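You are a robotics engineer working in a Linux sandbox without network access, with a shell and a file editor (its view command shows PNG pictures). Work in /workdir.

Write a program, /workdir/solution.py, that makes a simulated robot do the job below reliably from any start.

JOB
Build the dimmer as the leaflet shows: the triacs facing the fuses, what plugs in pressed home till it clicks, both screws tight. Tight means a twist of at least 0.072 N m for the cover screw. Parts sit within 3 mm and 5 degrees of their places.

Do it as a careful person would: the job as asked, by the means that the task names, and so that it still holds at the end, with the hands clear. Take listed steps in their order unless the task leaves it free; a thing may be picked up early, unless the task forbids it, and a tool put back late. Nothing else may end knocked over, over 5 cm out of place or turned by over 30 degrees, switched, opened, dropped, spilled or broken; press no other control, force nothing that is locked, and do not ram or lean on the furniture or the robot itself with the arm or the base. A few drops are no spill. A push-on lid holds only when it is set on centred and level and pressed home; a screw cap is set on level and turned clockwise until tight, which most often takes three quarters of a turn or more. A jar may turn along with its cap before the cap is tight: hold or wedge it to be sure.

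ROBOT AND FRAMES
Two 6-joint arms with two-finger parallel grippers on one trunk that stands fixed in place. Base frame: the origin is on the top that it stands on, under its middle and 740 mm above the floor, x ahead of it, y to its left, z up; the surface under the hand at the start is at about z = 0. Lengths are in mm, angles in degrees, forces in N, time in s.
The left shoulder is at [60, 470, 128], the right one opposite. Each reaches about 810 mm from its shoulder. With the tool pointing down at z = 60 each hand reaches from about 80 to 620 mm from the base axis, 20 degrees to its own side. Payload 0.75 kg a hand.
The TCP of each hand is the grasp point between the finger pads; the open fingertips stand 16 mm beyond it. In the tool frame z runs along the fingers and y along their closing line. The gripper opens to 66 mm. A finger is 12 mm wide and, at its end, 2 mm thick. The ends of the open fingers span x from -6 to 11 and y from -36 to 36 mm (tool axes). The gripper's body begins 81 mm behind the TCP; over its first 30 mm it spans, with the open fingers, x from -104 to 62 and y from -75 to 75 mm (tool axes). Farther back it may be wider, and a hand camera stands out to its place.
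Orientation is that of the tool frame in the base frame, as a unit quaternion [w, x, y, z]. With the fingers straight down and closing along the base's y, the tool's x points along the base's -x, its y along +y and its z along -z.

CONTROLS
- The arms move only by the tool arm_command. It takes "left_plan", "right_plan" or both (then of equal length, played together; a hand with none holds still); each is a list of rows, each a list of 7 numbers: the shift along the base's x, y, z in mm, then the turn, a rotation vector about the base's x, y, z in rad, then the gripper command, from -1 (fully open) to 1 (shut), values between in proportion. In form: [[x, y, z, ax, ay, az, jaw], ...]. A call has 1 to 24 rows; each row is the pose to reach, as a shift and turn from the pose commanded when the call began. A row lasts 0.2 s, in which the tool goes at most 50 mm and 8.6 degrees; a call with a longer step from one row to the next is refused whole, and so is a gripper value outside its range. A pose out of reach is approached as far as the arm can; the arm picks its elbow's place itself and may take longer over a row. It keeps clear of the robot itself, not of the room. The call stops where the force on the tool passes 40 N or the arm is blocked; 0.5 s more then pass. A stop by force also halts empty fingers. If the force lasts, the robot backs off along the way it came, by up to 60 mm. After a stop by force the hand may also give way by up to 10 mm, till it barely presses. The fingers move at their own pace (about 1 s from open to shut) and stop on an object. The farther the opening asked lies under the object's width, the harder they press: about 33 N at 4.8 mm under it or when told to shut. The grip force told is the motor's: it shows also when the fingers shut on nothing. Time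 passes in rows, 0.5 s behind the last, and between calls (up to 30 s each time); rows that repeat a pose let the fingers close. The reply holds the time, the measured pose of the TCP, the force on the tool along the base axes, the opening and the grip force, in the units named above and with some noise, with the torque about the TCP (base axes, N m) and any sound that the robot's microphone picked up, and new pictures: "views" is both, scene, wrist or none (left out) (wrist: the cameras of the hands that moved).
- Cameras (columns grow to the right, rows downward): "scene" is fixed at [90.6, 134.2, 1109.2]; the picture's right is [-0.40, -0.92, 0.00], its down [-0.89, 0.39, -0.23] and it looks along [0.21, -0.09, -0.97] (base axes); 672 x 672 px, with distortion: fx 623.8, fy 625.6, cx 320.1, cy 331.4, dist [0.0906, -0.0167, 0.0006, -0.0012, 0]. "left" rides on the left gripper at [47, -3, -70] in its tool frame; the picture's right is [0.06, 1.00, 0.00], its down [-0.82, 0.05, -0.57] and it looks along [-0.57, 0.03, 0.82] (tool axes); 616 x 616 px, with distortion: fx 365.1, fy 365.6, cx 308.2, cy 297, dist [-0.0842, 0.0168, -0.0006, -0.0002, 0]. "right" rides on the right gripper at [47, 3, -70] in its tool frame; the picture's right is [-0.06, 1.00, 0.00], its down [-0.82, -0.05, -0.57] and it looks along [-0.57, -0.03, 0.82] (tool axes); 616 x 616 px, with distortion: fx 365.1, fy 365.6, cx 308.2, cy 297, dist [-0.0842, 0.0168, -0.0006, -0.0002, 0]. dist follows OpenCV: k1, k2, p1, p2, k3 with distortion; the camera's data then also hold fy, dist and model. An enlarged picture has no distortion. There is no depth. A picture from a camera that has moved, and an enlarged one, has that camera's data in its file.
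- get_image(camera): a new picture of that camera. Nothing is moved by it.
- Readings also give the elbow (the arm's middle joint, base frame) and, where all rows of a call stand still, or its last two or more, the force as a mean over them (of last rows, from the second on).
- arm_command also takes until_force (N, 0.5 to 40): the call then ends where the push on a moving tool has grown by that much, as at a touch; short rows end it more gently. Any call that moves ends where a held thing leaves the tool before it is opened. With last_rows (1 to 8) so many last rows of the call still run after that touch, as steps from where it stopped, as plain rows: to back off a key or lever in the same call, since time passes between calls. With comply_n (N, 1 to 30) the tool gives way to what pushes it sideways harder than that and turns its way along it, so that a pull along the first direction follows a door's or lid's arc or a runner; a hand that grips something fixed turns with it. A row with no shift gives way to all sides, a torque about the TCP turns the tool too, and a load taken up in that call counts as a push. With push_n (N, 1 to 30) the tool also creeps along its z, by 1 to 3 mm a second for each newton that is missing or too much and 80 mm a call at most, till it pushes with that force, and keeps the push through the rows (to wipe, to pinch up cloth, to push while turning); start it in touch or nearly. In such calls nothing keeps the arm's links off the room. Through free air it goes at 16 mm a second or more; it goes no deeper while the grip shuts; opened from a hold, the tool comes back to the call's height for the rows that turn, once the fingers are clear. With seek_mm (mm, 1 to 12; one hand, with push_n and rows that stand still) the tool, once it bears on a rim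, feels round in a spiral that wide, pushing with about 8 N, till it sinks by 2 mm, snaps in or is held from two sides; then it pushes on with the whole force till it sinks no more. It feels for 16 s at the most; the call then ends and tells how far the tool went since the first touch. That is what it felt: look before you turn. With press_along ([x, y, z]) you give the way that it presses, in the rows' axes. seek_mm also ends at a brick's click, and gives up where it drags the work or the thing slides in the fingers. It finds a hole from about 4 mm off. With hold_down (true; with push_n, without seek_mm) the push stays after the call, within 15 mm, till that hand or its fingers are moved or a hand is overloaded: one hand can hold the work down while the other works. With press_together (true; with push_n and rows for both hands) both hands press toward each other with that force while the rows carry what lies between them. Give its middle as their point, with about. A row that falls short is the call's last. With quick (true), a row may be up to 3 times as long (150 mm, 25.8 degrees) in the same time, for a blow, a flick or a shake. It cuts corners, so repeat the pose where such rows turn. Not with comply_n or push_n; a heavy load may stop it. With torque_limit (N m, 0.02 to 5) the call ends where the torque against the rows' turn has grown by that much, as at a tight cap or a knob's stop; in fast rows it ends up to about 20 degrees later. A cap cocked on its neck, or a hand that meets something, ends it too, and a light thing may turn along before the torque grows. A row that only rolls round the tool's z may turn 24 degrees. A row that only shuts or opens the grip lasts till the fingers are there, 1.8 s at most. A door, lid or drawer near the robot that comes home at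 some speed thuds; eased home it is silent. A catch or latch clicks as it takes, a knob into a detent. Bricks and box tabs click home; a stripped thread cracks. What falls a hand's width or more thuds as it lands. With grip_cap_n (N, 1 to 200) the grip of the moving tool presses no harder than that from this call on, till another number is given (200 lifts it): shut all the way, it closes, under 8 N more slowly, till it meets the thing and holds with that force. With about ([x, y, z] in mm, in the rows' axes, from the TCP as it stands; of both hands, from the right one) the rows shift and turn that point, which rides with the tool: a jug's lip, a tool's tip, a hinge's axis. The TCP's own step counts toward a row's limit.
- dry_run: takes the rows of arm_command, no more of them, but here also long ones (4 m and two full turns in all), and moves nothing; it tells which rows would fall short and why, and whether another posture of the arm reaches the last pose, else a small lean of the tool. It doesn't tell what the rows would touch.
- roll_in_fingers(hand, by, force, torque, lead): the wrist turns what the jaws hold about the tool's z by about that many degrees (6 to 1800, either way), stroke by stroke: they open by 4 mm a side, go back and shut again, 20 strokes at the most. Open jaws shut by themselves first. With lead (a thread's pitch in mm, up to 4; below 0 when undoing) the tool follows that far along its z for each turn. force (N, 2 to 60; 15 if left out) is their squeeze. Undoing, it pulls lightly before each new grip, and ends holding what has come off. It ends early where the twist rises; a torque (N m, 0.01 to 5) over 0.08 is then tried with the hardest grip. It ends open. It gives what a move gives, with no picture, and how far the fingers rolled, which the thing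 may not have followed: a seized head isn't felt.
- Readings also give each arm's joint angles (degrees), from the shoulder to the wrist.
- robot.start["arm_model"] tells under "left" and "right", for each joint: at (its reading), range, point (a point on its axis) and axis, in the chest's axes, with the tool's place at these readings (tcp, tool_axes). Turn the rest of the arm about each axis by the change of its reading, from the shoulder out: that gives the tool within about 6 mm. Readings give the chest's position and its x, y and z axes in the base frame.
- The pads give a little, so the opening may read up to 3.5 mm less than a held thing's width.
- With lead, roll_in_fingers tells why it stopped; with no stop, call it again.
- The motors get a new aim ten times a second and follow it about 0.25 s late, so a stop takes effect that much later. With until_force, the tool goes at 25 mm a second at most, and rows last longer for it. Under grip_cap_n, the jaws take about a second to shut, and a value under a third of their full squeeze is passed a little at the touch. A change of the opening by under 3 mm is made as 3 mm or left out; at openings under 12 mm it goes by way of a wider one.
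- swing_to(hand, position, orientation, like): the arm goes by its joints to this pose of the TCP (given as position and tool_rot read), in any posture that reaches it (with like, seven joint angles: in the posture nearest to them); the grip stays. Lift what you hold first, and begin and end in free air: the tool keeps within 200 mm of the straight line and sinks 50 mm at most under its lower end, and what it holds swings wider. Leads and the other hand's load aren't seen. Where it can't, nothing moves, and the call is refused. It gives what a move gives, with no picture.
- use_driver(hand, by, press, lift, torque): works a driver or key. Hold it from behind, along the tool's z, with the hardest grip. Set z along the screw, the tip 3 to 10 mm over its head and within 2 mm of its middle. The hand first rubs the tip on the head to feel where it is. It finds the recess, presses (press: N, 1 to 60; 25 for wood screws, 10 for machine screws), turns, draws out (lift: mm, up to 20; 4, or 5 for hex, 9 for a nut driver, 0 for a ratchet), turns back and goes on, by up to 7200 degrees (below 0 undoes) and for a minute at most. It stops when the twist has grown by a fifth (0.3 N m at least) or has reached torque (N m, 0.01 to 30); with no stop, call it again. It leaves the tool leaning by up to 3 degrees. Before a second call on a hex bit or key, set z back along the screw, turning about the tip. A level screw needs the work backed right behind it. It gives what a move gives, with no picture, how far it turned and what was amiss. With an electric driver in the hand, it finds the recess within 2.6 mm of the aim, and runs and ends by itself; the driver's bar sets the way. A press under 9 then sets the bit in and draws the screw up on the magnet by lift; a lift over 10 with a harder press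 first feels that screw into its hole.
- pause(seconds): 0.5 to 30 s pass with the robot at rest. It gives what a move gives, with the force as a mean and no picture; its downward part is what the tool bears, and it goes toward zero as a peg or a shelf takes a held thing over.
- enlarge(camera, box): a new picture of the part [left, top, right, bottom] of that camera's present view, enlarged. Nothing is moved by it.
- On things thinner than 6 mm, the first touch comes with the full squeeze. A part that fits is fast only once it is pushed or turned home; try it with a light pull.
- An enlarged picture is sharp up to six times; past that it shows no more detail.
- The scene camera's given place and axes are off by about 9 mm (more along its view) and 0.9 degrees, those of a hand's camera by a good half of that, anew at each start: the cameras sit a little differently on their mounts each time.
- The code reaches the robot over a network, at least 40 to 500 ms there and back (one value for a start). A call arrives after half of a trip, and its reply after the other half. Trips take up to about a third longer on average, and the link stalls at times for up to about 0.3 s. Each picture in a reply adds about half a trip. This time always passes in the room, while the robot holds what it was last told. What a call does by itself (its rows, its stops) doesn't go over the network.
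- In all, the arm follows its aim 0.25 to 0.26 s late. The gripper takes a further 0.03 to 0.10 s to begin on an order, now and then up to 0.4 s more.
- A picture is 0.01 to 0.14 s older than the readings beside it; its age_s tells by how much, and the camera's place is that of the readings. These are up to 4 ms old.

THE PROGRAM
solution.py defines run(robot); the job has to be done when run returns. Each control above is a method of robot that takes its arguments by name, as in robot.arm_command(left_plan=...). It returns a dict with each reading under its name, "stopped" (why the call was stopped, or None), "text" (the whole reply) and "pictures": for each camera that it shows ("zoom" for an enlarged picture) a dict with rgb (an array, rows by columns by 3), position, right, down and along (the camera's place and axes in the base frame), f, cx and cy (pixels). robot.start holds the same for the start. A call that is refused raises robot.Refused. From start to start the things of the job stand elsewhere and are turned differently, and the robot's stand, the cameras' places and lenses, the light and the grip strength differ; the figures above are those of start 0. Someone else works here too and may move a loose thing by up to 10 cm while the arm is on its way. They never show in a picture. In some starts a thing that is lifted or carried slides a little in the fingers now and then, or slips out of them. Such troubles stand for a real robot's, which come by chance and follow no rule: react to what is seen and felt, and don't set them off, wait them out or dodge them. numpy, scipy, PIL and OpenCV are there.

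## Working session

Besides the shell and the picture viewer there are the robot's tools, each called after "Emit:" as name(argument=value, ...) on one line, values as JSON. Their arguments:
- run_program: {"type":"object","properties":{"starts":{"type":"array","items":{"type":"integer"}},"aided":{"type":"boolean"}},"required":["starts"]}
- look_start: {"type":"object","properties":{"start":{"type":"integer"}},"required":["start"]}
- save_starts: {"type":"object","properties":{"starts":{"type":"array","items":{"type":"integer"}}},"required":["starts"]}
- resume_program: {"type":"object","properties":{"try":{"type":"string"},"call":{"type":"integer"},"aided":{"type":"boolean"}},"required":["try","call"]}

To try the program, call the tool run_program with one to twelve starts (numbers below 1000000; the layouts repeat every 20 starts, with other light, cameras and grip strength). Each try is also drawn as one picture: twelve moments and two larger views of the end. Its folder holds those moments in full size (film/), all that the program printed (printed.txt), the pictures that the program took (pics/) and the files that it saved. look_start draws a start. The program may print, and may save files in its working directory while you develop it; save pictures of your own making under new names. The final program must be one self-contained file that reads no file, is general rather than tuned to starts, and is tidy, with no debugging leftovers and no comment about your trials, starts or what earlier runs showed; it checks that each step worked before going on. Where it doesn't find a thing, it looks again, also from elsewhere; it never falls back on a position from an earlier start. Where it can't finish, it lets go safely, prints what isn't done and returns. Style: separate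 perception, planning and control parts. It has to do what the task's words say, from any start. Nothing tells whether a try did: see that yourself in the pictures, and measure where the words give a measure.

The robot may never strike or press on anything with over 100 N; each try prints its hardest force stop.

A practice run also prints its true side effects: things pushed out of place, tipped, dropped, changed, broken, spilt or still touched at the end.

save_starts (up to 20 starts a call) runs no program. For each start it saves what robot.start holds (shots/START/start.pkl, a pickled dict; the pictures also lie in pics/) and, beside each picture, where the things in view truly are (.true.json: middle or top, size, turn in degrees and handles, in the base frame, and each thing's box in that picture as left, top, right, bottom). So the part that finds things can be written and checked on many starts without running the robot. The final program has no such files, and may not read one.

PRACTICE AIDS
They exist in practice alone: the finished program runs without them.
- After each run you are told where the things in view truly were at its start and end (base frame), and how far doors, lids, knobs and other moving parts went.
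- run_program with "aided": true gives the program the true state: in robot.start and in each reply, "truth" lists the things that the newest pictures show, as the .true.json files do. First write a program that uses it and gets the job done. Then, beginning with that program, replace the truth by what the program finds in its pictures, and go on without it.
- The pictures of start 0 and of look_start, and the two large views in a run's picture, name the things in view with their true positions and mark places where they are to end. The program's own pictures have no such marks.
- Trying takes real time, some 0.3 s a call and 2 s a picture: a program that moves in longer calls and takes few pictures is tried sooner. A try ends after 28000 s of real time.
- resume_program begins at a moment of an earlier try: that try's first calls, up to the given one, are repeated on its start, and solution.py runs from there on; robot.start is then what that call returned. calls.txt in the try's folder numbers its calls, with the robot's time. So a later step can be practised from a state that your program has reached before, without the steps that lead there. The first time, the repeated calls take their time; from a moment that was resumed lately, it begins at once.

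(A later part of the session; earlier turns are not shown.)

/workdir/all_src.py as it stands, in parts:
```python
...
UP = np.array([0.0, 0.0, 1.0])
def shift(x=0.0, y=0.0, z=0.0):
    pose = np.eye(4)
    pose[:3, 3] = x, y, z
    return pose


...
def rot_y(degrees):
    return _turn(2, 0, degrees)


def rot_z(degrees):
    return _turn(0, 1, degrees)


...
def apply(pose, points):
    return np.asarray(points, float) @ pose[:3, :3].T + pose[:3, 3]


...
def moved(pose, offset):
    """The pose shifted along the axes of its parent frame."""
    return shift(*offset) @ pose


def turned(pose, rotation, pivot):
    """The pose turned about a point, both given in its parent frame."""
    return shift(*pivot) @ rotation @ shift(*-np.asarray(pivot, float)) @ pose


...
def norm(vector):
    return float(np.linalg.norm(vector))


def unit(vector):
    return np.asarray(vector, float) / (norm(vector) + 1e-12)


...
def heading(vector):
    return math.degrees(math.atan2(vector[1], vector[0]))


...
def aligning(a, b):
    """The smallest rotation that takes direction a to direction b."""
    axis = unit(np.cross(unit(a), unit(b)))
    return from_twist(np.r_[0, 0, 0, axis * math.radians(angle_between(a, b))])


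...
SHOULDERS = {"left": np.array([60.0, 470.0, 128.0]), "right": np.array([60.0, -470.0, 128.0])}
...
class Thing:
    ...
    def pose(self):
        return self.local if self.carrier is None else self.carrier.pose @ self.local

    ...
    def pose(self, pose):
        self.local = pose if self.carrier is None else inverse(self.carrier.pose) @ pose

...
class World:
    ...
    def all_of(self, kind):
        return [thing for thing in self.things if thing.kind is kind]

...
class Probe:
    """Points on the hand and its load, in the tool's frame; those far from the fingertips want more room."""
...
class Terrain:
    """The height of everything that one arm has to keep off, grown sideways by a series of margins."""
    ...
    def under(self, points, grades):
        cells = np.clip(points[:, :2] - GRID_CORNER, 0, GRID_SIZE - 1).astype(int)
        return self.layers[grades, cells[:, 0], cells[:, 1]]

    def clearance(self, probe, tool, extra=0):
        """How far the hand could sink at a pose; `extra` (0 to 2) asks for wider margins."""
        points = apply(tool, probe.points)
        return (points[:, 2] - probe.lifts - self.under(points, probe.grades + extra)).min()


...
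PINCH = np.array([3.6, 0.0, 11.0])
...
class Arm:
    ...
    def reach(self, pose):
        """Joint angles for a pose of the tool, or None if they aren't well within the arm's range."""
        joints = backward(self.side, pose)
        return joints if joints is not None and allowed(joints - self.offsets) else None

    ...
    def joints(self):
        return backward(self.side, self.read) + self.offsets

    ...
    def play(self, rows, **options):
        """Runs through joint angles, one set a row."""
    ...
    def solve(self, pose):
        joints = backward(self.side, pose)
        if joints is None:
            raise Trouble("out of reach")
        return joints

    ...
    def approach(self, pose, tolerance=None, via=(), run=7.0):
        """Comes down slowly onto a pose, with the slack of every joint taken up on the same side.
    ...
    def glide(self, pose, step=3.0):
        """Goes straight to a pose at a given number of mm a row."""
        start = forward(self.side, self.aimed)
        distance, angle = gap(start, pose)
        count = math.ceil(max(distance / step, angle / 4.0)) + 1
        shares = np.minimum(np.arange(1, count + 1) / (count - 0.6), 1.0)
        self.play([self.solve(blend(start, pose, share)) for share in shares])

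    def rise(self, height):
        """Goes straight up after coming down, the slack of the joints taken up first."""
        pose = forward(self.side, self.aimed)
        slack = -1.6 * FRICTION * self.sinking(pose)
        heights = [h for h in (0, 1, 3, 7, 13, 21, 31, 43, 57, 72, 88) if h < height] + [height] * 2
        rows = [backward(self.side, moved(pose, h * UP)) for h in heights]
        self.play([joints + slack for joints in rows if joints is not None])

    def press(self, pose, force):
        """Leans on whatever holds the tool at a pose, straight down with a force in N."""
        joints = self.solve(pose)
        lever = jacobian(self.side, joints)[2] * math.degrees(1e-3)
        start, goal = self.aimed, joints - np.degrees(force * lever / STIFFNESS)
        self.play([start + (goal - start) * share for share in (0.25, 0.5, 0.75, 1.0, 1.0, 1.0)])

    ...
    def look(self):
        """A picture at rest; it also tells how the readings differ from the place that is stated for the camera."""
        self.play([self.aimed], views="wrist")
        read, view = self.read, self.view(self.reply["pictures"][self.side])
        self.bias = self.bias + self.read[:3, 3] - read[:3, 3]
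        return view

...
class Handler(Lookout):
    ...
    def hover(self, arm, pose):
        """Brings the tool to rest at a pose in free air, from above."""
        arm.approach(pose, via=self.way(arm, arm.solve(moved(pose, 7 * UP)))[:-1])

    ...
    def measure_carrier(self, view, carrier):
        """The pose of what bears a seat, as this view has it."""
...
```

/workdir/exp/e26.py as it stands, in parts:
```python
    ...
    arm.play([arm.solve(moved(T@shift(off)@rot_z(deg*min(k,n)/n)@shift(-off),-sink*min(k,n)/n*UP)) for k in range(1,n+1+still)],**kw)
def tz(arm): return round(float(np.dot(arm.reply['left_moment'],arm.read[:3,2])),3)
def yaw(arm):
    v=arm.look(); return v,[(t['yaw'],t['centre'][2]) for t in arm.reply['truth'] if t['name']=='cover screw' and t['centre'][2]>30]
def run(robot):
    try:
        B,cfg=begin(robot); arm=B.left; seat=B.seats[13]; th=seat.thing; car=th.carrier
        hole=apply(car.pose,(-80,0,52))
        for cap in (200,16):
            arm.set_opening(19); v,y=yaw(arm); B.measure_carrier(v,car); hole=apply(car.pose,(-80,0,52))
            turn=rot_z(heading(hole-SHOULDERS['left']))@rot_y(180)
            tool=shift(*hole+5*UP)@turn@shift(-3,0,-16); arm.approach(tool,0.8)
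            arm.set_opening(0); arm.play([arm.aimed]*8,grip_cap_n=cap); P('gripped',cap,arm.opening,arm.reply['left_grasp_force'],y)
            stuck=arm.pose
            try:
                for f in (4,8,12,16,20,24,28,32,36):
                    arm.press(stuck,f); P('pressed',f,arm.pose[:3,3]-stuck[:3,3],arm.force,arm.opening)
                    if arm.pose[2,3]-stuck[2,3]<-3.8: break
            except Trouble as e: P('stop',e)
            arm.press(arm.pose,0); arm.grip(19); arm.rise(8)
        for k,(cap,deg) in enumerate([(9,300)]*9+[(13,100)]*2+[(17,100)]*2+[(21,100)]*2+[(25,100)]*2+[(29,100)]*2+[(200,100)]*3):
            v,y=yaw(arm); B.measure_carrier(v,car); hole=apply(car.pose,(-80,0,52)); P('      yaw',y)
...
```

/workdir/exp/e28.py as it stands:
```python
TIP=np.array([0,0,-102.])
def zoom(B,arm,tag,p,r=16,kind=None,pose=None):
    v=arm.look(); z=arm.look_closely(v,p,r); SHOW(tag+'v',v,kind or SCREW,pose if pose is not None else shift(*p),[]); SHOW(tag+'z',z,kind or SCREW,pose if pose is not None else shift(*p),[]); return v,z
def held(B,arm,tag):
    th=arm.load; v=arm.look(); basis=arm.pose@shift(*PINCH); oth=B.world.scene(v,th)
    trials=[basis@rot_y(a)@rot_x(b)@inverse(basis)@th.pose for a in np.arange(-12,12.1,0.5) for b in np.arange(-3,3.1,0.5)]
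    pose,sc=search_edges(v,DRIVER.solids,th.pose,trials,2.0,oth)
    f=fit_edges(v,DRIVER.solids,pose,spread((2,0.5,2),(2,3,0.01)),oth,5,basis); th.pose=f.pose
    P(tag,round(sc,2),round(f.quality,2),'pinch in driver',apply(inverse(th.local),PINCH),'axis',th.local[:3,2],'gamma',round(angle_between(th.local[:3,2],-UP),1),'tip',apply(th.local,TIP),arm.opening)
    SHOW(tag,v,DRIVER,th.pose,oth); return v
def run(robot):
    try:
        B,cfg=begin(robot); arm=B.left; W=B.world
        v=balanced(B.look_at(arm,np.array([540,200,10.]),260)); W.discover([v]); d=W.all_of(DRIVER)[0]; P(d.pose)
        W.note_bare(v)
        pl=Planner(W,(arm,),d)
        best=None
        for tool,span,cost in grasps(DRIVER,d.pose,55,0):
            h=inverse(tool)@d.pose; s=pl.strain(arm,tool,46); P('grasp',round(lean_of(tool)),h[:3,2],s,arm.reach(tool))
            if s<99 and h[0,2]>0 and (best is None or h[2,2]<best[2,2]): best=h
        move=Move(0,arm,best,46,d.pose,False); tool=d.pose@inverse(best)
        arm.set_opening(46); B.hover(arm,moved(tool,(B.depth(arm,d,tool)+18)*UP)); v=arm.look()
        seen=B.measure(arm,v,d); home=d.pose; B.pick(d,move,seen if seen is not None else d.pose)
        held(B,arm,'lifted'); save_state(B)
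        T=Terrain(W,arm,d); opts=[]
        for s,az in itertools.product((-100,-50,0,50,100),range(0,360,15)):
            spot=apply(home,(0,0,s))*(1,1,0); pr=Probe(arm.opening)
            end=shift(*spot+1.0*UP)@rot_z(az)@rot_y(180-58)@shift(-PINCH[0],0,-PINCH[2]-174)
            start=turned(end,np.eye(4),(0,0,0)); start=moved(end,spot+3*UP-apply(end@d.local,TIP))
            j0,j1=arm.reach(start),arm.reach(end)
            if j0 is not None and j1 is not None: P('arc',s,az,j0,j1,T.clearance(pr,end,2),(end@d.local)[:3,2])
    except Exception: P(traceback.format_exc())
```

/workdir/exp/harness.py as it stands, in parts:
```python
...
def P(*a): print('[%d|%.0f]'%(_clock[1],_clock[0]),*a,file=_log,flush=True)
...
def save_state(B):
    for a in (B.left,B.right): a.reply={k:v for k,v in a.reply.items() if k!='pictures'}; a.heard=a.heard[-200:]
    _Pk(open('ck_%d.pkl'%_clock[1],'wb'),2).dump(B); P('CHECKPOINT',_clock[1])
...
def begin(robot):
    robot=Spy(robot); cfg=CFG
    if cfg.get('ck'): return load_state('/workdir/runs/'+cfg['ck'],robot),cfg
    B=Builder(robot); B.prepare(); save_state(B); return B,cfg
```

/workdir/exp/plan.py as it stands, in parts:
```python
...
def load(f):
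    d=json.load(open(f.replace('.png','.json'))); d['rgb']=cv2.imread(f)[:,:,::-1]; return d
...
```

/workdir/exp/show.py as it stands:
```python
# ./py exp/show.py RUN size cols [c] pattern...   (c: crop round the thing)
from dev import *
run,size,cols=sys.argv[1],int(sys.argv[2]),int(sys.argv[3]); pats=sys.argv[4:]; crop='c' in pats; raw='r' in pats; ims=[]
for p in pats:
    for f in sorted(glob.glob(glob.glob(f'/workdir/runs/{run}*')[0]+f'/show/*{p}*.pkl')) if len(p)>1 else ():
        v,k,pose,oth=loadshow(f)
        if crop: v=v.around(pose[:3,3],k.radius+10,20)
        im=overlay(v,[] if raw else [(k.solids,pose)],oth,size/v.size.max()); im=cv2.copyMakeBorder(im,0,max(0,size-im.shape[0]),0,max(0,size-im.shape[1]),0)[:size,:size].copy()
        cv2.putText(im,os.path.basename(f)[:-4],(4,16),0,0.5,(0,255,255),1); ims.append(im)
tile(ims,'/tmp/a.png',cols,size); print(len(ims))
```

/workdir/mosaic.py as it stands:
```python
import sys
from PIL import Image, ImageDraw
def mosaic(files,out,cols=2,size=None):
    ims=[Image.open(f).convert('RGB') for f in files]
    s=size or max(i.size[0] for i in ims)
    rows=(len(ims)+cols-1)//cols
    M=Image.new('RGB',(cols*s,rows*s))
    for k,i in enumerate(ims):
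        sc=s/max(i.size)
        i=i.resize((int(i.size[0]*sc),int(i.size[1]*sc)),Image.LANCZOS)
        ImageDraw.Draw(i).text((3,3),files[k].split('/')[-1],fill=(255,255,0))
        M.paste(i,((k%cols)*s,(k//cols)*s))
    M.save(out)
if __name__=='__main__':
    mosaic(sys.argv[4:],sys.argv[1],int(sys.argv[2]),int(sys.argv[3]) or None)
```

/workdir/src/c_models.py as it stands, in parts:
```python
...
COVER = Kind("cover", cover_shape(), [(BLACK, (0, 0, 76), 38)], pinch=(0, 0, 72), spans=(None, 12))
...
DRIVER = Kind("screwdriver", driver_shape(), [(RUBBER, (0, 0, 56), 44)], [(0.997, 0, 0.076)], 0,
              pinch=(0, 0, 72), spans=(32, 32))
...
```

```bash
cd /workdir && ./lg 040 | awk '!/arc/ || (/arc (-100|0) / && NR%2)'; ./py exp/show.py 040 616 2 measure lifted
```

```text
[748|1633] [[-0. 1. 0.01 537.91]
 [-0.08 -0.01 1. 197.06]
 [1. -0. 0.08 11.67]
 [0. 0. 0. 1.]]
[748|1633] grasp 0 [-1. 0. -0.08] 0.0 [-22.44 38.61 70.33 0. 71.05 -112.14]
[748|1633] grasp 10 [-0.97 0. -0.25] 0.0 [-18.6 36.37 75.19 -10.43 65.63 -104.22]
[748|1633] grasp 10 [-1. 0. 0.1] 0.0 [-26.1 41.99 64.65 9.2 77.91 -118.09]
[748|1633] grasp 20 [-0.91 0. -0.41] 0.0 [-14.71 35.3 79.22 -22.01 62.13 -94.6]
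[748|1633] grasp 20 [-0.96 0. 0.27] 1.7482722161235742 [-29.45 46.44 58.08 17.43 85.74 -122.03]
[748|1633] grasp 30 [-0.83 0. -0.56] 0.0 [-10.95 35.44 82.4 -34.21 60.91 -83.97]
[748|1633] grasp 30 [-0.9 0. 0.43] 9.367846285489911 [-32.42 51.96 50.46 25.13 94.2 -123.97]
[748|1633] grasp 35 [-0.77 0. -0.63] 0.0 [-9.17 35.95 83.66 -40.29 61.2 -78.58]
[748|1633] grasp 35 [-0.86 0. 0.51] inf [-33.74 55.16 46.13 28.95 98.6 -124.15]
[748|1633] grasp 40 [-0.71 0. -0.7] 0.0 [-7.49 36.75 84.7 -46.2 62.08 -73.32]
[748|1633] grasp 40 [-0.81 0. 0.58] inf None
[748|1633] grasp 45 [-0.65 0. -0.76] 7.0 [-5.91 37.82 85.51 -51.85 63.49 -68.3]
[748|1633] grasp 45 [-0.76 0. 0.65] inf None
[748|1633] grasp 50 [-0.58 0. -0.81] inf [-4.47 39.16 86.09 -57.18 65.38 -63.61]
[748|1633] grasp 50 [-0.7 0. 0.71] inf None
[748|1633] grasp 55 [-0.51 0. -0.86] inf [-3.16 40.75 86.44 -62.16 67.71 -59.31]
[748|1633] grasp 0 [1. -0. -0.08] 0.0 [-23.18 39.19 69.28 -0. 71.53 67.12]
[748|1633] grasp 10 [1. -0. 0.1] 0.0 [-26.78 42.77 63.44 9.13 78.43 61.32]
[748|1633] grasp 10 [0.97 -0. -0.25] 0.0 [-19.36 36.72 74.3 -10.35 66.04 74.91]
[748|1633] grasp 20 [0.96 -0. 0.27] 3.148374803161694 [-30.06 47.43 56.68 17.31 86.3 57.53]
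[748|1633] grasp 20 [0.91 -0. -0.41] 0.0 [-15.47 35.42 78.49 -21.86 62.44 84.42]
[748|1633] grasp 30 [0.9 -0. 0.43] inf [-32.95 53.17 48.82 24.99 94.81 55.74]
[748|1633] grasp 30 [0.83 -0. -0.56] 0.0 [-11.67 35.32 81.85 -34.04 61.11 95.]
[748|1633] grasp 35 [0.86 -0. 0.51] inf None
[748|1633] grasp 35 [0.77 -0. -0.63] 0.0 [-9.86 35.71 83.2 -40.13 61.35 100.38]
[748|1633] grasp 40 [0.81 -0. 0.58] inf None
[748|1633] grasp 40 [0.71 -0. -0.7] 0.0 [-8.14 36.4 84.32 -46.06 62.18 105.65]
[748|1633] grasp 45 [0.76 -0. 0.65] inf None
[748|1633] grasp 45 [0.65 -0. -0.76] 0.0 [-6.52 37.37 85.22 -51.73 63.55 110.69]
[748|1633] grasp 50 [0.7 -0. 0.71] inf None
[748|1633] grasp 50 [0.58 -0. -0.81] 7.0 [-5.02 38.61 85.89 -57.09 65.42 115.42]
[748|1633] grasp 55 [0.63 -0. 0.77] inf None
[751|1644] measure screwdriver 0.4 85 0.66 [-0.14 0.02 0.35] [0.44 3.99 1.4]
[754|1652] at grasp [0.4 -0.58 -0.68 -0.22 -0.05 -0.49] [-0.2 -0.8 3.]
[755|1654] gripped 32.6 32 33.2
[757|1657] lifted 0.31 0.39 pinch in driver [-0.59 -0.04 71.6] axis [0.68 -0. -0.73] gamma 43.2 tip [-115.68 0.17 137.14] 32.6
[757|1657] CHECKPOINT 757
[757|1657] arc -100 15 [-72.64 47.29 85.63 66.74 67.27 -127.51] [-69.95 33.48 83.79 62.66 71.99 -111.41] 51.607566873028475 [-0.95 -0.25 -0.19]
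[757|1657] arc -100 255 [-3.37 63.87 50.39 -56.33 86.45 116.53] [-5.62 51.32 50.44 -56.83 91.57 104.91] 16.98323444504996 [0.25 0.95 -0.19]
[757|1657] arc -100 285 [-4.94 36.32 110.48 -86.55 53. 139.88] [-7.99 20.16 107. -74.11 54.26 115.33] 41.08095621882465 [-0.25 0.95 -0.19]
[757|1657] arc -100 345 [-62.82 29.29 128.18 117.2 44.96 -156.3] [-59.88 9.94 123.25 92.38 36.79 -120.79] 2.983660860207536 [-0.95 0.25 -0.19]
[757|1657] arc 0 15 [-68.24 35.96 111.34 76.49 60.01 -141.72] [-64.93 18.84 109.17 68.66 63.69 -120.08] 4.726888429806465 [-0.95 -0.25 -0.19]
[757|1657] arc 0 45 [-65.62 62.74 52.74 52.6 92.38 -122.26] [-63.45 49.09 54.71 54.27 97.71 -111.62] 25.794047150947847 [-0.69 -0.69 -0.19]
[757|1657] arc 0 270 [9.26 47.87 84.38 -59.96 75.21 130.92] [6.6 33.43 83.88 -58.53 81. 116.66] 79.9955169393091 [-0. 0.98 -0.19]
[757|1657] arc 0 300 [5.89 28.71 129.78 -99.39 51.68 154.75] [2.16 8.05 126.05 -82.04 49.22 123.01] 79.9955169393091 [-0.49 0.85 -0.19]
2
```

View /tmp/a.png

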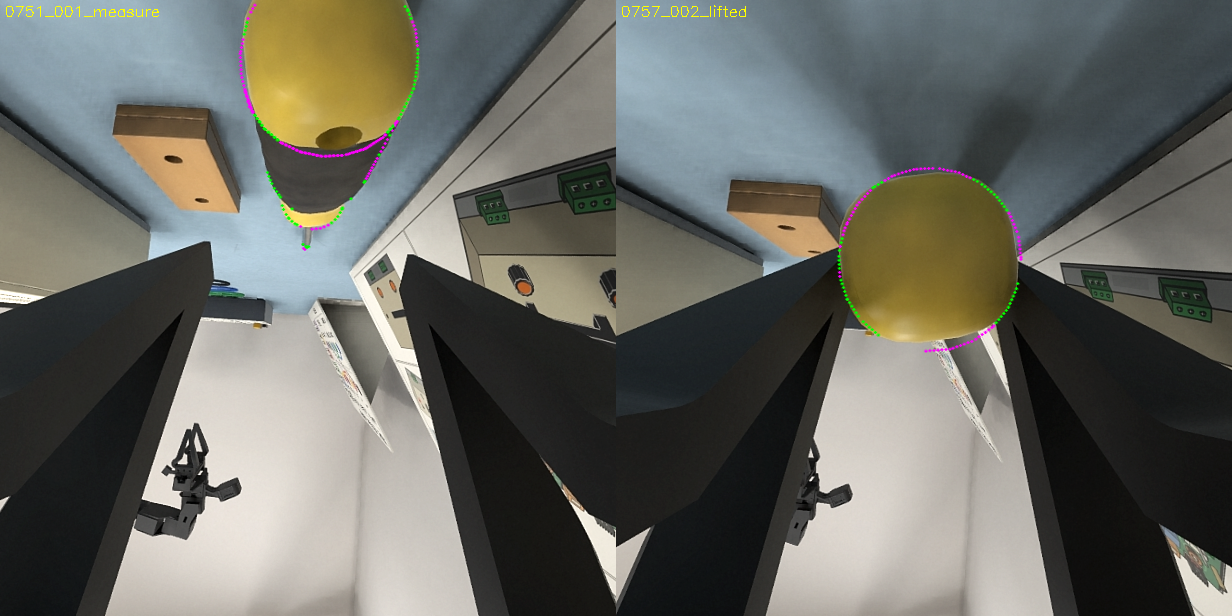

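```bash
cd /workdir && python3 - <<'E'
s=open('exp/e28.py').read()
s=s[:s.index('def run')]+'''def run(robot):
    try:
        B,cfg=begin(robot); arm=B.left; W=B.world; d=arm.load; home=moved(d.pose,-15*UP)
        T=Terrain(W,arm,d); opts=[]; pr=Probe(arm.opening); L=norm(apply(d.local,TIP)-PINCH)
        for s,az in itertools.product((-100,-50,0,50,100),range(0,360,15)):
            spot=apply(home,(0,0,s))*(1,1,0)
            end=shift(*spot+0.7*UP)@rot_z(az)@rot_y(180+60)@shift(-PINCH[0],0,-PINCH[2]-L)
            start=moved(end,spot+1*UP-apply(end@d.local,TIP))
            j0,j1=arm.reach(start),arm.reach(end)
            if j0 is not None and j1 is not None and T.clearance(pr,end,2)>10 and T.under(apply(end,[(3.6,0,z) for z in range(0,190,5)]),3).max()<1:
                opts.append((abs(j0[3])+abs(j1[3])+abs(j0[4]-70),s,az,spot,start,end)); P('arc',s,az,j0,j1,T.clearance(pr,end,2),(start@d.local)[:3,2])
        _,s,az,spot,start,end=min(opts,key=lambda o:o[0]); P(s,az)
        B.hover(arm,moved(start,8*UP))
        a,b=apply(start,PINCH)-spot,apply(end,PINCH)-spot
        rows=[arm.solve(moved(start,4*UP))]+[arm.solve(moved(start,L*unit(a+(b-a)*t)-a)) for t in np.r_[np.linspace(0,0.9,12),.95,.98,1,1]]
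        arm.play(rows); P('pivoted',arm.pose[:3,3]-end[:3,3],arm.force,arm.opening)
        d.local=shift(*PINCH)@rot_y(180)@shift(z=102-L)
        held(B,arm,'pivoted'); arm.rise(30); held(B,arm,'up'); save_state(B)
        car=W.all_of(COVER)[0]; top=apply(car.pose,(-80,0,56))
        goal=shift(*top)@rot_z(heading(top-SHOULDERS['left'])+60)@rot_y(180); 
        tool=turned(goal,aligning((goal@d.local)[:3,2],UP),top); tool=moved(tool,top-apply(tool@d.local,TIP)); P(arm.reach(tool))
        B.hover(arm,moved(tool,8*UP)); v=held(B,arm,'over'); B.measure_carrier(v,car)
        zoom(B,arm,'over',apply(d.pose,TIP),14,DRIVER,d.pose); save_state(B)
    except Exception: P(traceback.format_exc())
'''
open('exp/e29.py','w').write(s)
E
./res 040_start0 757 13 e29
```

```text
(no output)
```

Emit:
resume_program(try="040_start0", call=757)

```text
start 0: the program ran to its end; ended at 1688 s after 12 calls; force stops 0; side effects: dim driver is still touched; picture: runs/041_start0/film.png
truly, at the start (base frame, mm): dimmer board middle [445.0, -14.0, 31.0], turned 86.0 degrees; ring choke middle [222.0, 264.0, 7.0], turned -60.0 degrees; ring choke middle [210.0, 330.0, 7.0], turned -109.0 degrees; dimmer cover middle [462.0, 466.0, 41.0], turned -88.0 degrees; cartridge fuse middle [310.0, 454.0, 11.0], turned -84.0 degrees; triac module middle [217.0, 506.0, 9.0], turned -43.0 degrees; yellow capacitor middle [203.0, 120.0, 6.0], turned 137.0 degrees; terminal block middle [150.0, 230.0, 7.0], turned 82.0 degrees; black knob middle [282.0, -33.0, 9.0], turned 52.0 degrees; cover screw middle [398.0, 347.0, 3.0], turned 127.0 degrees; cartridge fuse middle [354.0, 459.0, 11.0], turned -84.0 degrees; triac module middle [329.0, 383.0, 9.0], turned -122.0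 degrees; yellow capacitor middle [495.0, 327.0, 6.0], turned -44.0 degrees; terminal block middle [126.0, 61.0, 7.0], turned -120.0 degrees; black knob middle [299.0, 58.0, 9.0], turned -83.0 degrees; cover screw middle [484.0, 275.0, 3.0], turned 21.0 degrees
truly, at the end (base frame, mm): dimmer board middle [369.0, 215.0, 47.0], turned -90.0 degrees; dimmer cover middle [370.0, 215.0, 49.0], turned -90.0 degrees; terminal block middle [283.0, 262.0, 19.0], turned -90.0 degrees; black knob middle [282.0, -33.0, 9.0], turned 52.0 degrees; cover screw middle [398.0, 347.0, 3.0], turned 127.0 degrees; terminal block middle [283.0, 168.0, 19.0], turned 90.0 degrees; black knob middle [299.0, 58.0, 9.0], turned -83.0 degrees; cover screw middle [370.0, 295.0, 57.0], turned 170.0 degrees; cross screwdriver middle [377.0, 297.0, 168.0], turned 38.0 degrees; dimmer chassis middle [356.0, 215.0, 29.0], turned -90.0 degrees; triac test rig middle [375.0, -500.0, 30.0], turned -90.0 degrees; screw rack middle [497.0, 215.0, 6.0], turned -90.0 degrees; fuse rest middle [331.0, 458.0, 5.0], turned -83.0 degrees; green plug middle [280.0, -343.0, 6.0], turned -90.0 degrees; green lead middle [378.0, -324.0, 3.0]; green plug middle [280.0, -305.0, 6.0], turned -90.0 degrees
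```

```bash
cd /workdir && ./lg 041 "arc"; ./py exp/show.py 041 500 3 pivoted up over.pkl; cp /tmp/a.png /tmp/b.png;  ./py exp/show.py 041 500 3 r overv overz; ./py mosaic.py /tmp/c.png 1 0 /tmp/b.png /tmp/a.png 2>/dev/null || python3 -c "
import cv2,numpy as np
a,b=cv2.imread('/tmp/b.png'),cv2.imread('/tmp/a.png'); cv2.imwrite('/tmp/c.png',np.vstack([a,b]))"; ./py exp/show.py 041 500 3 _pivoted _up _over
```

```text
[757|0] -50 90
[761|1672] pivoted [0.37 -0.77 2.87] [1.1 -0.3 1.9] 31.7
[762|1674] pivoted 0.3 0.29 pinch in driver [2.39 -0.65 72.49] axis [0.02 -0.12 -0.99] gamma 7.1 tip [2.88 22.04 184.11] 31.7
[764|1677] up 0.46 0.41 pinch in driver [1.79 0.07 74.2] axis [-0.01 -0.13 -0.99] gamma 7.8 tip [6.4 23.72 185.59] 31.7
[764|1677] CHECKPOINT 764
[764|1677] [-27.66 -5.71 92.55 -3.96 86.48 -56.87]
[767|1686] over 0.6 0.4 pinch in driver [1.67 0.04 74.15] axis [0. -0.13 -0.99] gamma 7.4 tip [4.59 22.59 185.71] 31.5
[767|1686] carrier cover 0.94 772 [0.23 -0.75 0.15 -0.32 0.06 -0.28]
[769|1688] CHECKPOINT 769
2
2
5
```

View /tmp/a.png

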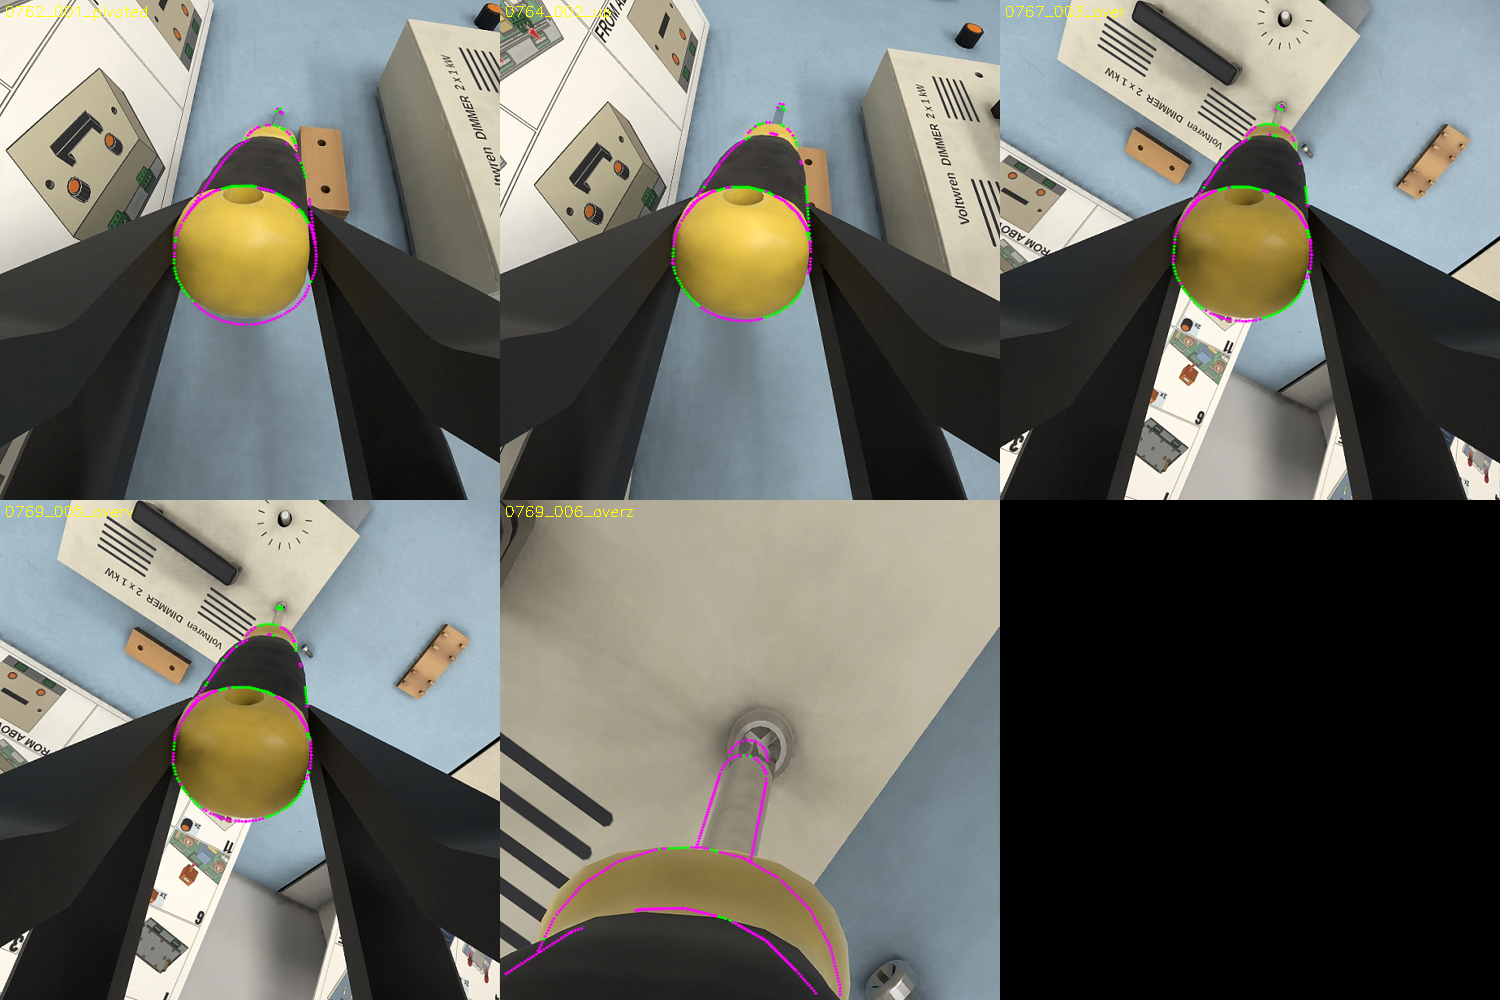

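```bash
cd /workdir && python3 - <<'E'
s=open('exp/e28.py').read()
s=s[:s.index('def run')]+'''def tz(arm): return round(float(np.dot(arm.reply['left_moment'],arm.read[:3,2])),3)
def yaw(arm):
    v=arm.look(); return [(t['yaw'],t['centre'][2]) for t in arm.reply['truth'] if t['name']=='cover screw' and t['centre'][2]>30],[t['yaw'] for t in arm.reply['truth'] if t['name']=='dimmer cover']
def run(robot):
    try:
        B,cfg=begin(robot); arm=B.left; W=B.world; d=arm.load
        car=W.all_of(COVER)[0]; top=apply(car.pose,(-80,0,56))
        goal=shift(*top)@rot_z(heading(top-SHOULDERS['left'])+60)@rot_y(180); 
        tool=turned(goal,aligning((goal@d.local)[:3,2],UP),top); tool=moved(tool,top-apply(tool@d.local,TIP))
        arm.approach(moved(tool,3*UP),0.6); zoom(B,arm,'near',top,14,DRIVER,d.pose)
        for h in (0,-2,-4):
            arm.glide(moved(tool,h*UP),1.0); P('low',h,arm.pose[:3,3]-tool[:3,3],arm.force)
        arm.press(arm.pose,7); P('pressed',arm.pose[:3,3]-tool[:3,3],arm.force); zoom(B,arm,'in',top,14,DRIVER,d.pose)
        for k in range(15):
            j=arm.aimed; arm.play([j+(0,0,0,0,0,a) for a in (5,10,15,15)]); m=tz(arm)
            P('roll',15*k+15,arm.joints[5].round(1),arm.pose[:3,3]-tool[:3,3],arm.force,m,arm.opening,yaw(arm))
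            if k%3==2: zoom(B,arm,'turn',top,14,DRIVER,d.pose)
        arm.rise(20); held(B,arm,'up'); zoom(B,arm,'up',top,14,DRIVER,d.pose); save_state(B)
    except Exception: P(traceback.format_exc())
'''
open('exp/e30.py','w').write(s)
E
./res 041_start0 769 13 e30
```

```text
(no output)
```

Emit:
resume_program(try="041_start0", call=769, aided=true)

```text
start 0: the program ran to its end; ended at 1758 s after 53 calls; force stops 0; side effects: dim driver is still touched; picture: runs/042_start0/film.png
truly, at the start (base frame, mm): dimmer board middle [445.0, -14.0, 31.0], turned 86.0 degrees; ring choke middle [222.0, 264.0, 7.0], turned -60.0 degrees; ring choke middle [210.0, 330.0, 7.0], turned -109.0 degrees; dimmer cover middle [462.0, 466.0, 41.0], turned -88.0 degrees; cartridge fuse middle [310.0, 454.0, 11.0], turned -84.0 degrees; triac module middle [217.0, 506.0, 9.0], turned -43.0 degrees; yellow capacitor middle [203.0, 120.0, 6.0], turned 137.0 degrees; terminal block middle [150.0, 230.0, 7.0], turned 82.0 degrees; black knob middle [282.0, -33.0, 9.0], turned 52.0 degrees; cover screw middle [398.0, 347.0, 3.0], turned 127.0 degrees; cartridge fuse middle [354.0, 459.0, 11.0], turned -84.0 degrees; triac module middle [329.0, 383.0, 9.0], turned -122.0 degrees; yellow capacitor middle [495.0, 327.0, 6.0], turned -44.0 degrees; terminal block middle [126.0, 61.0, 7.0], turned -120.0 degrees; black knob middle [299.0, 58.0, 9.0], turned -83.0 degrees; cover screw middle [484.0, 275.0, 3.0], turned 21.0 degrees
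truly, at the end (base frame, mm): dimmer board middle [369.0, 214.0, 47.0], turned -90.0 degrees; dimmer cover middle [370.0, 215.0, 48.0], turned -90.0 degrees; terminal block middle [283.0, 262.0, 19.0], turned -90.0 degrees; black knob middle [282.0, -33.0, 9.0], turned 52.0 degrees; cover screw middle [398.0, 347.0, 3.0], turned 127.0 degrees; terminal block middle [283.0, 168.0, 19.0], turned 90.0 degrees; black knob middle [299.0, 58.0, 9.0], turned -83.0 degrees; cover screw middle [370.0, 295.0, 57.0], turned 107.0 degrees; cross screwdriver middle [371.0, 296.0, 178.0], turned -142.0 degrees; dimmer chassis middle [356.0, 215.0, 29.0], turned -90.0 degrees; triac test rig middle [375.0, -500.0, 30.0], turned -90.0 degrees; screw rack middle [497.0, 215.0, 6.0], turned -90.0 degrees; fuse rest middle [331.0, 458.0, 5.0], turned -83.0 degrees; green plug middle [280.0, -343.0, 6.0], turned -90.0 degrees; green lead middle [378.0, -324.0, 3.0]; green plug middle [280.0, -305.0, 6.0], turned -90.0 degrees
```

```bash
cd /workdir && ./lg 042; ./py exp/show.py 042 400 4 r nearz inz turnz upz
```

```text
[773|1694] low 0 [-0.69 0.12 2.] [6.2 -2.6 4.8]
[774|1696] low -2 [-0.58 0.6 1.97] [5.9 -3.2 5.6]
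[775|1698] low -4 [-0.98 0.9 2.04] [4.5 -2.2 7.5]
[776|1700] pressed [-1.38 1.2 2.02] [4.95 -2.87 7.18]
[780|1704] roll 15 -41.1 [-3.05 0.07 2.22] [-0.3 -2.3 2.] -0.03 31.5 ([(170.0, 57.0)], [-90.0])
[782|1707] roll 30 -26.2 [-3.97 -0.74 2.11] [-0.6 -1.1 1.] -0.039 31.5 ([(170.0, 57.0)], [-90.0])
[784|1710] roll 45 -11.1 [-4.5 -0.65 2.6] [-2.6 -0.9 -0.6] -0.028 31.2 ([(170.0, 57.0)], [-90.0])
[788|1714] roll 60 0.5 [-4.98 1.98 2.08] [-1.3 -0.4 3.6] -0.635 31.2 ([(161.0, 57.0)], [-90.0])
[790|1717] roll 75 14.7 [-4.67 3.06 2.08] [-6.1 -0.2 0.6] -0.731 31.5 ([(149.0, 57.0)], [-90.0])
[792|1720] roll 90 34.1 [-5.05 0.36 2.2] [-5.1 2.3 0.] -0.021 31.2 ([(147.0, 57.0)], [-90.0])
[796|1724] roll 105 49.1 [-6.61 -0.25 1.85] [-4.8 1.8 -1.6] -0.077 31.0 ([(147.0, 57.0)], [-90.0])
[798|1727] roll 120 63.9 [-7.47 -0.04 2.3] [-5.6 2.2 -1.9] -0.056 31.0 ([(147.0, 57.0)], [-90.0])
[800|1730] roll 135 79.0 [-7.49 2.15 1.58] [-6.2 3. -2.3] -0.066 31.0 ([(147.0, 57.0)], [-90.0])
[804|1734] roll 150 93.3 [-7.22 3.31 1.55] [-5.2 2.9 -1.5] -0.013 31.0 ([(147.0, 57.0)], [-90.0])
[806|1737] roll 165 103.8 [-6.04 4.05 0.64] [-6.5 2.2 -3.9] -0.731 31.0 ([(146.0, 57.0)], [-90.0])
[808|1740] roll 180 118.5 [-5.81 5.05 0.13] [-6.2 2.3 -4.6] -0.785 31.2 ([(132.0, 57.0)], [-90.0])
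[812|1745] roll 195 132.2 [-4.48 5.24 0.31] [-2.8 0.7 -1.9] -0.911 31.5 ([(119.0, 57.0)], [-90.0])
[814|1748] roll 210 147.3 [-4.28 5.4 0.68] [-2.6 1.1 -0.6] -0.868 31.9 ([(107.0, 57.0)], [-90.0])
[816|1750] roll 225 163.5 [-2.29 5.6 0.68] [2.5 -0.8 2.9] -0.606 33.0 ([(107.0, 57.0)], [-90.0])
[820|1756] up 0.31 0.36 pinch in driver [2.72 -0.2 74.03] axis [-0.1 -0.05 -0.99] gamma 6.5 tip [24.27 8.5 185.62] 33.0
[822|1757] CHECKPOINT 822
8
```

View /tmp/a.png

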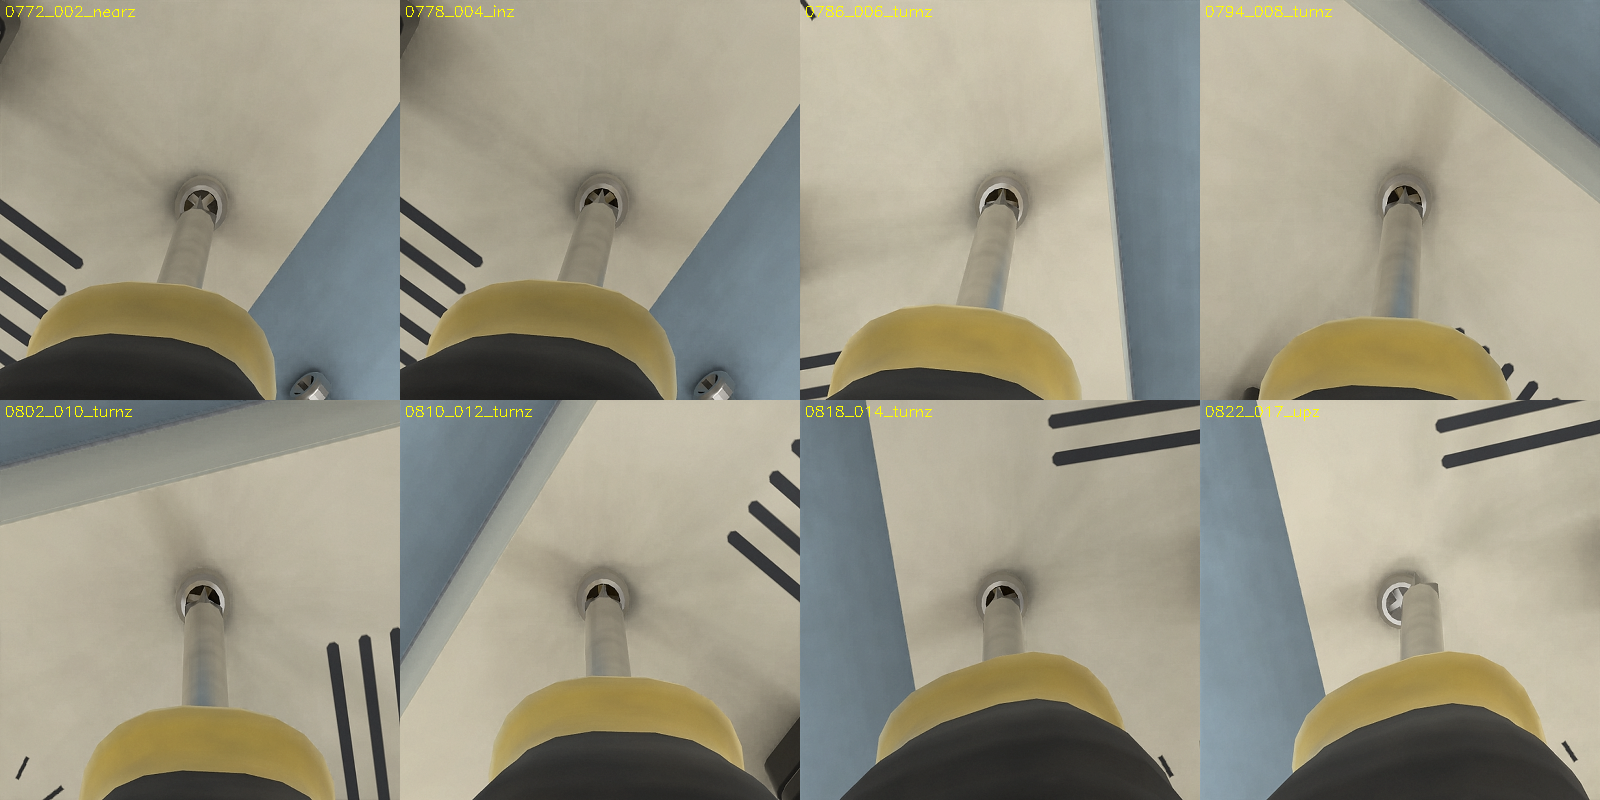

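```bash
cd /workdir && for r in 023 024 025 026; do ./lg $r | grep -E "SEAT|lowered|pressed|snap|seated|HOME" | cut -c1-110 | sed -E 's/^\[[0-9]+\|[0-9]+\] //' ; done | head -120; ls /tmp/world*; python3 - <<'E'
import json,glob,math
for s in range(20):
    T={}
    for f in glob.glob(f'/workdir/shots/{s}/pics/*.true.json'):
        for x in json.load(open(f))['things']: T[tuple(x['centre'])]=x['name']
    far=sorted((round(math.hypot(c[0]-60,c[1]-470)),n.split()[-1],c[:2]) for c,n in T.items())
    print(s,len(T),[f for f in far if f[0]>570 or f[0]<150])
E
```

```text
SEAT 0 board
lowered 34.0 [-0.06 0.61 34.86] [0.6 -1. 1.6]
lowered 22.4 [-0.04 0.52 21.25] [1. -1.1 0.5]
lowered 10.8 [-0.42 0.66 10.65] [0. 0. 0.8]
lowered -0.7 [-0.14 0.81 1.3] [-1.7 -0.9 4.4]
seated 0.74 [-0.74 -0.31 0.17 -0.12 0.14 0.1]
SEAT 1 fuse
lowered 6.6 [0.21 0.17 7.17] [0.4 -0.9 2.6]
lowered -0.7 [0.01 -0.11 3.07] [-0.1 -0.3 9.1]
pressed 10 [-0.87 0.07 1.9] [-1.39 0.73 12.03]
pressed 18 [-1.67 0.28 -0.16] [1.81 -1.41 15.11]
pressed 26 [-1.67 0.39 -0.29] [-0.95 0.17 22.38]
pressed 32 [-1.77 0.4 -0.39] [-0.32 -0.25 27.39]
seated 0.63 [0.39 -2.03 -0.6 -0.18 -1.39 1.36]
SEAT 2 fuse
lowered 6.6 [-0.01 1.03 7.86] [0.1 0. 2.5]
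lowered -0.7 [-0.28 0.52 1.35] [-1.9 2.8 5.8]
pressed 10 [-0.28 0.39 0.92] [-2.67 1.79 13.52]
arm_command heard: snap
pressed 18 [-0.37 0.68 1.03] [3.06 -2.61 21.03]
pressed 26 [-0.57 0.78 0.02] [1.73 -1.84 23.75]
pressed 32 [-0.87 0.79 -0.51] [1.07 -1.47 29.97]
seated 0.79 [0.42 -2.16 1.39 0.27 0.82 -0.17]
SEAT 3 choke
lowered 8.9 [-0.6 0.46 9.14] [0.2 -0.2 2.]
lowered -0.7 [-0.65 0.45 0.31] [0.4 0. 4.8]
seated 0.81 [-0.36 0.06 -0.42 -1.54 -0.33 -0.96]
SEAT 4 choke
lowered 8.9 [-0.35 0.68 9.07] [0.5 -1.3 2.7]
lowered -0.7 [0.49 0.01 -0.02] [0.1 -0.4 3.6]
seated 0.81 [0.5 -0.01 0.53 -2.79 6.33 -1.42]
SEAT 5 capacitor
lowered -0.7 [1.29 -0.26 1.52] [0.2 0.7 5.6]
pressed 10 [1.29 -0.27 1.22] [0.81 -0.8 13.03]
arm_command heard: snap
pressed 18 [0.89 -0.08 0.05] [-2.65 1.86 17.48]
pressed 26 [0.79 -0.09 -0.03] [-1.48 1.38 24.57]
pressed 32 [0.79 -0.09 -0.13] [0.02 -0.85 29.26]
seated 0.95 [0.01 0.12 0.69 -0.87 0.41 -0.1]
SEAT 1 fuse
lowered -0.8 [-0.39 -0.05 2.45] [-0.7 -0.6 10.]
pressed 12 [-0.1 -0.39 -0.71] [2.06 -1.71 12.56]
pressed 20 [-0.1 -0.28 -2.01] [2.53 -2.4 21.06]
pressed 26 [-0.2 -0.28 -2.21] [2.69 -2.33 24.13]
pressed 32 [-0.49 0.1 -3.48] [2.36 -3.01 25.92]
seated 0.8 [-1.18 -0.24 -1.63 0.2 -0.33 0.22]
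SEAT 2 fuse
lowered -0.8 [-0.21 0.27 -1.44] [1.1 -1.2 3.2]
arm_command heard: snap
pressed 12 [-0.09 0.07 -0.38] [1.74 -1.58 16.39]
seated 0.77 [-0.29 0.03 0.6 0.22 1.81 0.03]
SEAT 3 choke
lowered 11.0 [0.05 -0.14 11.04] [0.5 -0.8 2.7]
lowered -0.8 [0.02 0.18 -0.29] [0.4 0. 2.5]
seated 0.86 [0.44 0.16 -1.31 1.28 -0.52 0.6]
SEAT 4 choke
lowered 11.0 [0.6 0.6 10.97] [-0.8 0.3 2.4]
lowered -0.8 [0.67 0.38 0.06] [-0.1 -0.1 6.7]
seated 0.84 [-0.63 -0.41 0.25 -1.45 1.19 -0.16]
SEAT 5 capacitor
 P('SEAT',i,seat.kind.name); B.complete(seat); save_state(B)
SEAT 5 capacitor
lowered -0.8 [0.71 0.08 1.28] [1.3 -0.5 5.9]
pressed 12 [0.01 -0.01 -0.4] [2.86 -2.56 15.8]
arm_command heard: snap
pressed 20 [0.01 -0.03 -1.38] [2.95 -2.69 18.95]
HOME
seated 0.94 [0.03 0.3 0.58 0.11 0.25 -0.11]
SEAT 6 capacitor
lowered -0.8 [0.07 0.52 1.51] [-0.2 -0.9 5.1]
pressed 12 [-0.09 -0.01 -0.4] [0.37 0.11 12.69]
arm_command heard: snap
pressed 20 [0.31 -0.11 -1.2] [-0.04 -0.93 18.38]
HOME
seated 1.0 [0.08 0.01 0.52 0.63 0.19 0.18]
SEAT 7 relay
lowered -0.8 [0.71 -0.21 1.32] [-1. -0.9 6.9]
pressed 12 [-0.1 -0.17 -0.52] [-0.2 -0.17 15.65]
arm_command heard: snap
pressed 20 [-0.2 -0.16 -1.4] [0.39 -0.58 20.69]
HOME
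seated 0.97 [0.11 -0.17 0.43 -0.19 0.06 -0.22]
SEAT 8 triac
lowered -0.8 [0.41 -0.21 1.58] [1.8 -1.5 8.]
pressed 12 [0.1 -0.27 -0.8] [-0.15 -0.18 13.5]
arm_command heard: snap
pressed 20 [-0.2 0.01 -1.39] [-0.03 -0.02 18.66]
HOME
seated 0.57 [0.11 0.45 -0.22 0.09 0.1 -0.1]
SEAT 9 triac
lowered -0.8 [0.13 0.24 1.04] [0.8 -0.8 5.5]
pressed 12 [-0.1 0.09 -1.18] [-0.51 0.46 12.97]
arm_command heard: snap
pressed 20 [-0.3 -0.08 -2.08] [1.39 -1.92 18.55]
HOME
seated 0.6 [-0.18 0.84 -1.67 -0.05 0.62 -0.3]
SEAT 10 terminal block
 P('SEAT',i,seat.kind.name); B.complete(seat); save_state(B)
SEAT 10 terminal block
lowered -0.8 [0.47 -0.43 0.32] [0.2 -1.2 7.]
pressed 12 [-0.1 0.1 -0.2] [-1.13 0.93 13.26]
arm_command heard: snap
pressed 20 [-0.3 0.11 -1.08] [0.41 -0.73 18.48]
HOME
seated 0.73 [0.5 -0.6 2.72 0.98 1.13 0.29]
SEAT 11 terminal block
lowered -0.8 [0.21 -0.48 2.1] [-0.6 -0.1 10.9]
pressed 12 [0. -0.11 -0.21] [-0.94 0.43 14.61]
arm_command heard: snap
pressed 20 [0.01 -0.09 -1.4] [1.29 -2.75 23.51]
HOME
seated 0.74 [0.05 -0.38 1.79 0.65 0.75 0.07]
SEAT 12 cover
lowered 14.0 [0.6 0.01 14.44] [0.1 -1. 1.4]
lowered -0.8 [0.78 -0.01 0.23] [0.8 -0.4 1.8]
HOME
seated 0.7 [-0.83 -0.22 -1.76 -0.61 -0.08 -0.06]
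/tmp/world0.pkl
/tmp/world1.pkl
/tmp/world12.pkl
/tmp/world14.pkl
/tmp/world17.pkl
/tmp/world9.pkl
0 16 [(618, 'board', (445.0, -14.0))]
1 16 [(139, 'fuse', (194.0, 506.0)), (145, 'module', (195.0, 418.0)), (571, 'knob', (373.0, -8.0)), (595, 'capacitor', (293.0, -78.0)), (667, 'board', (496.0, -35.0))]
2 16 [(130, 'fuse', (190.0, 463.0)), (573, 'knob', (151.0, -96.0)), (680, 'board', (476.0, -68.0))]
3 16 [(593, 'board', (433.0, 9.0)), (650, 'block', (351.0, -111.0)), (764, 'screw', (514.0, -144.0))]
4 16 [(574, 'knob', (370.0, -13.0)), (613, 'block', (343.0, -74.0)), (657, 'board', (490.0, -27.0))]
5 16 [(584, 'screw', (392.0, -10.0)), (637, 'block', (331.0, -106.0)), (674, 'board', (489.0, -50.0))]
6 16 [(136, 'choke', (195.0, 458.0)), (571, 'block', (279.0, -57.0)), (572, 'knob', (221.0, -79.0)), (623, 'capacitor', (201.0, -137.0)), (657, 'board', (476.0, -38.0))]
7 16 [(620, 'board', (378.0, -62.0))]
8 16 [(584, 'block', (306.0, -60.0)), (631, 'knob', (379.0, -74.0)), (662, 'board', (490.0, -33.0))]
9 16 [(126, 'fuse', (182.0, 503.0)), (635, 'board', (465.0, -19.0))]
10 16 [(577, 'block', (502.0, 99.0)), (588, 'knob', (111.0, -116.0)), (648, 'board', (452.0, -46.0)), (707, 'capacitor', (592.0, 4.0))]
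11 16 [(124, 'choke', (53.0, 346.0)), (576, 'knob', (37.0, -106.0)), (597, 'knob', (254.0, -95.0)), (666, 'board', (456.0, -66.0))]
12 16 [(114, 'fuse', (173.0, 454.0)), (597, 'board', (436.0, 6.0)), (611, 'knob', (179.0, -129.0))]
13 16 [(607, 'block', (299.0, -88.0)), (639, 'board', (490.0, -3.0))]
14 16 [(613, 'capacitor', (234.0, -118.0)), (658, 'board', (468.0, -46.0))]
15 16 [(582, 'block', (401.0, -2.0)), (601, 'knob', (161.0, -122.0)), (712, 'board', (454.0, -123.0))]
16 16 [(132, 'fuse', (190.0, 446.0)), (147, 'module', (180.0, 385.0)), (577, 'knob', (247.0, -76.0)), (597, 'block', (165.0, -118.0)), (656, 'board', (443.0, -63.0))]
17 16 [(121, 'fuse', (179.0, 451.0)), (590, 'block', (289.0, -74.0)), (614, 'screw', (333.0, -80.0)), (671, 'board', (421.0, -96.0))]
18 16 [(617, 'block', (277.0, -108.0)), (647, 'board', (503.0, -1.0))]
19 16 [(137, 'module', (89.0, 336.0)), (632, 'board', (438.0, -37.0)), (643, 'capacitor', (300.0, -126.0))]
```

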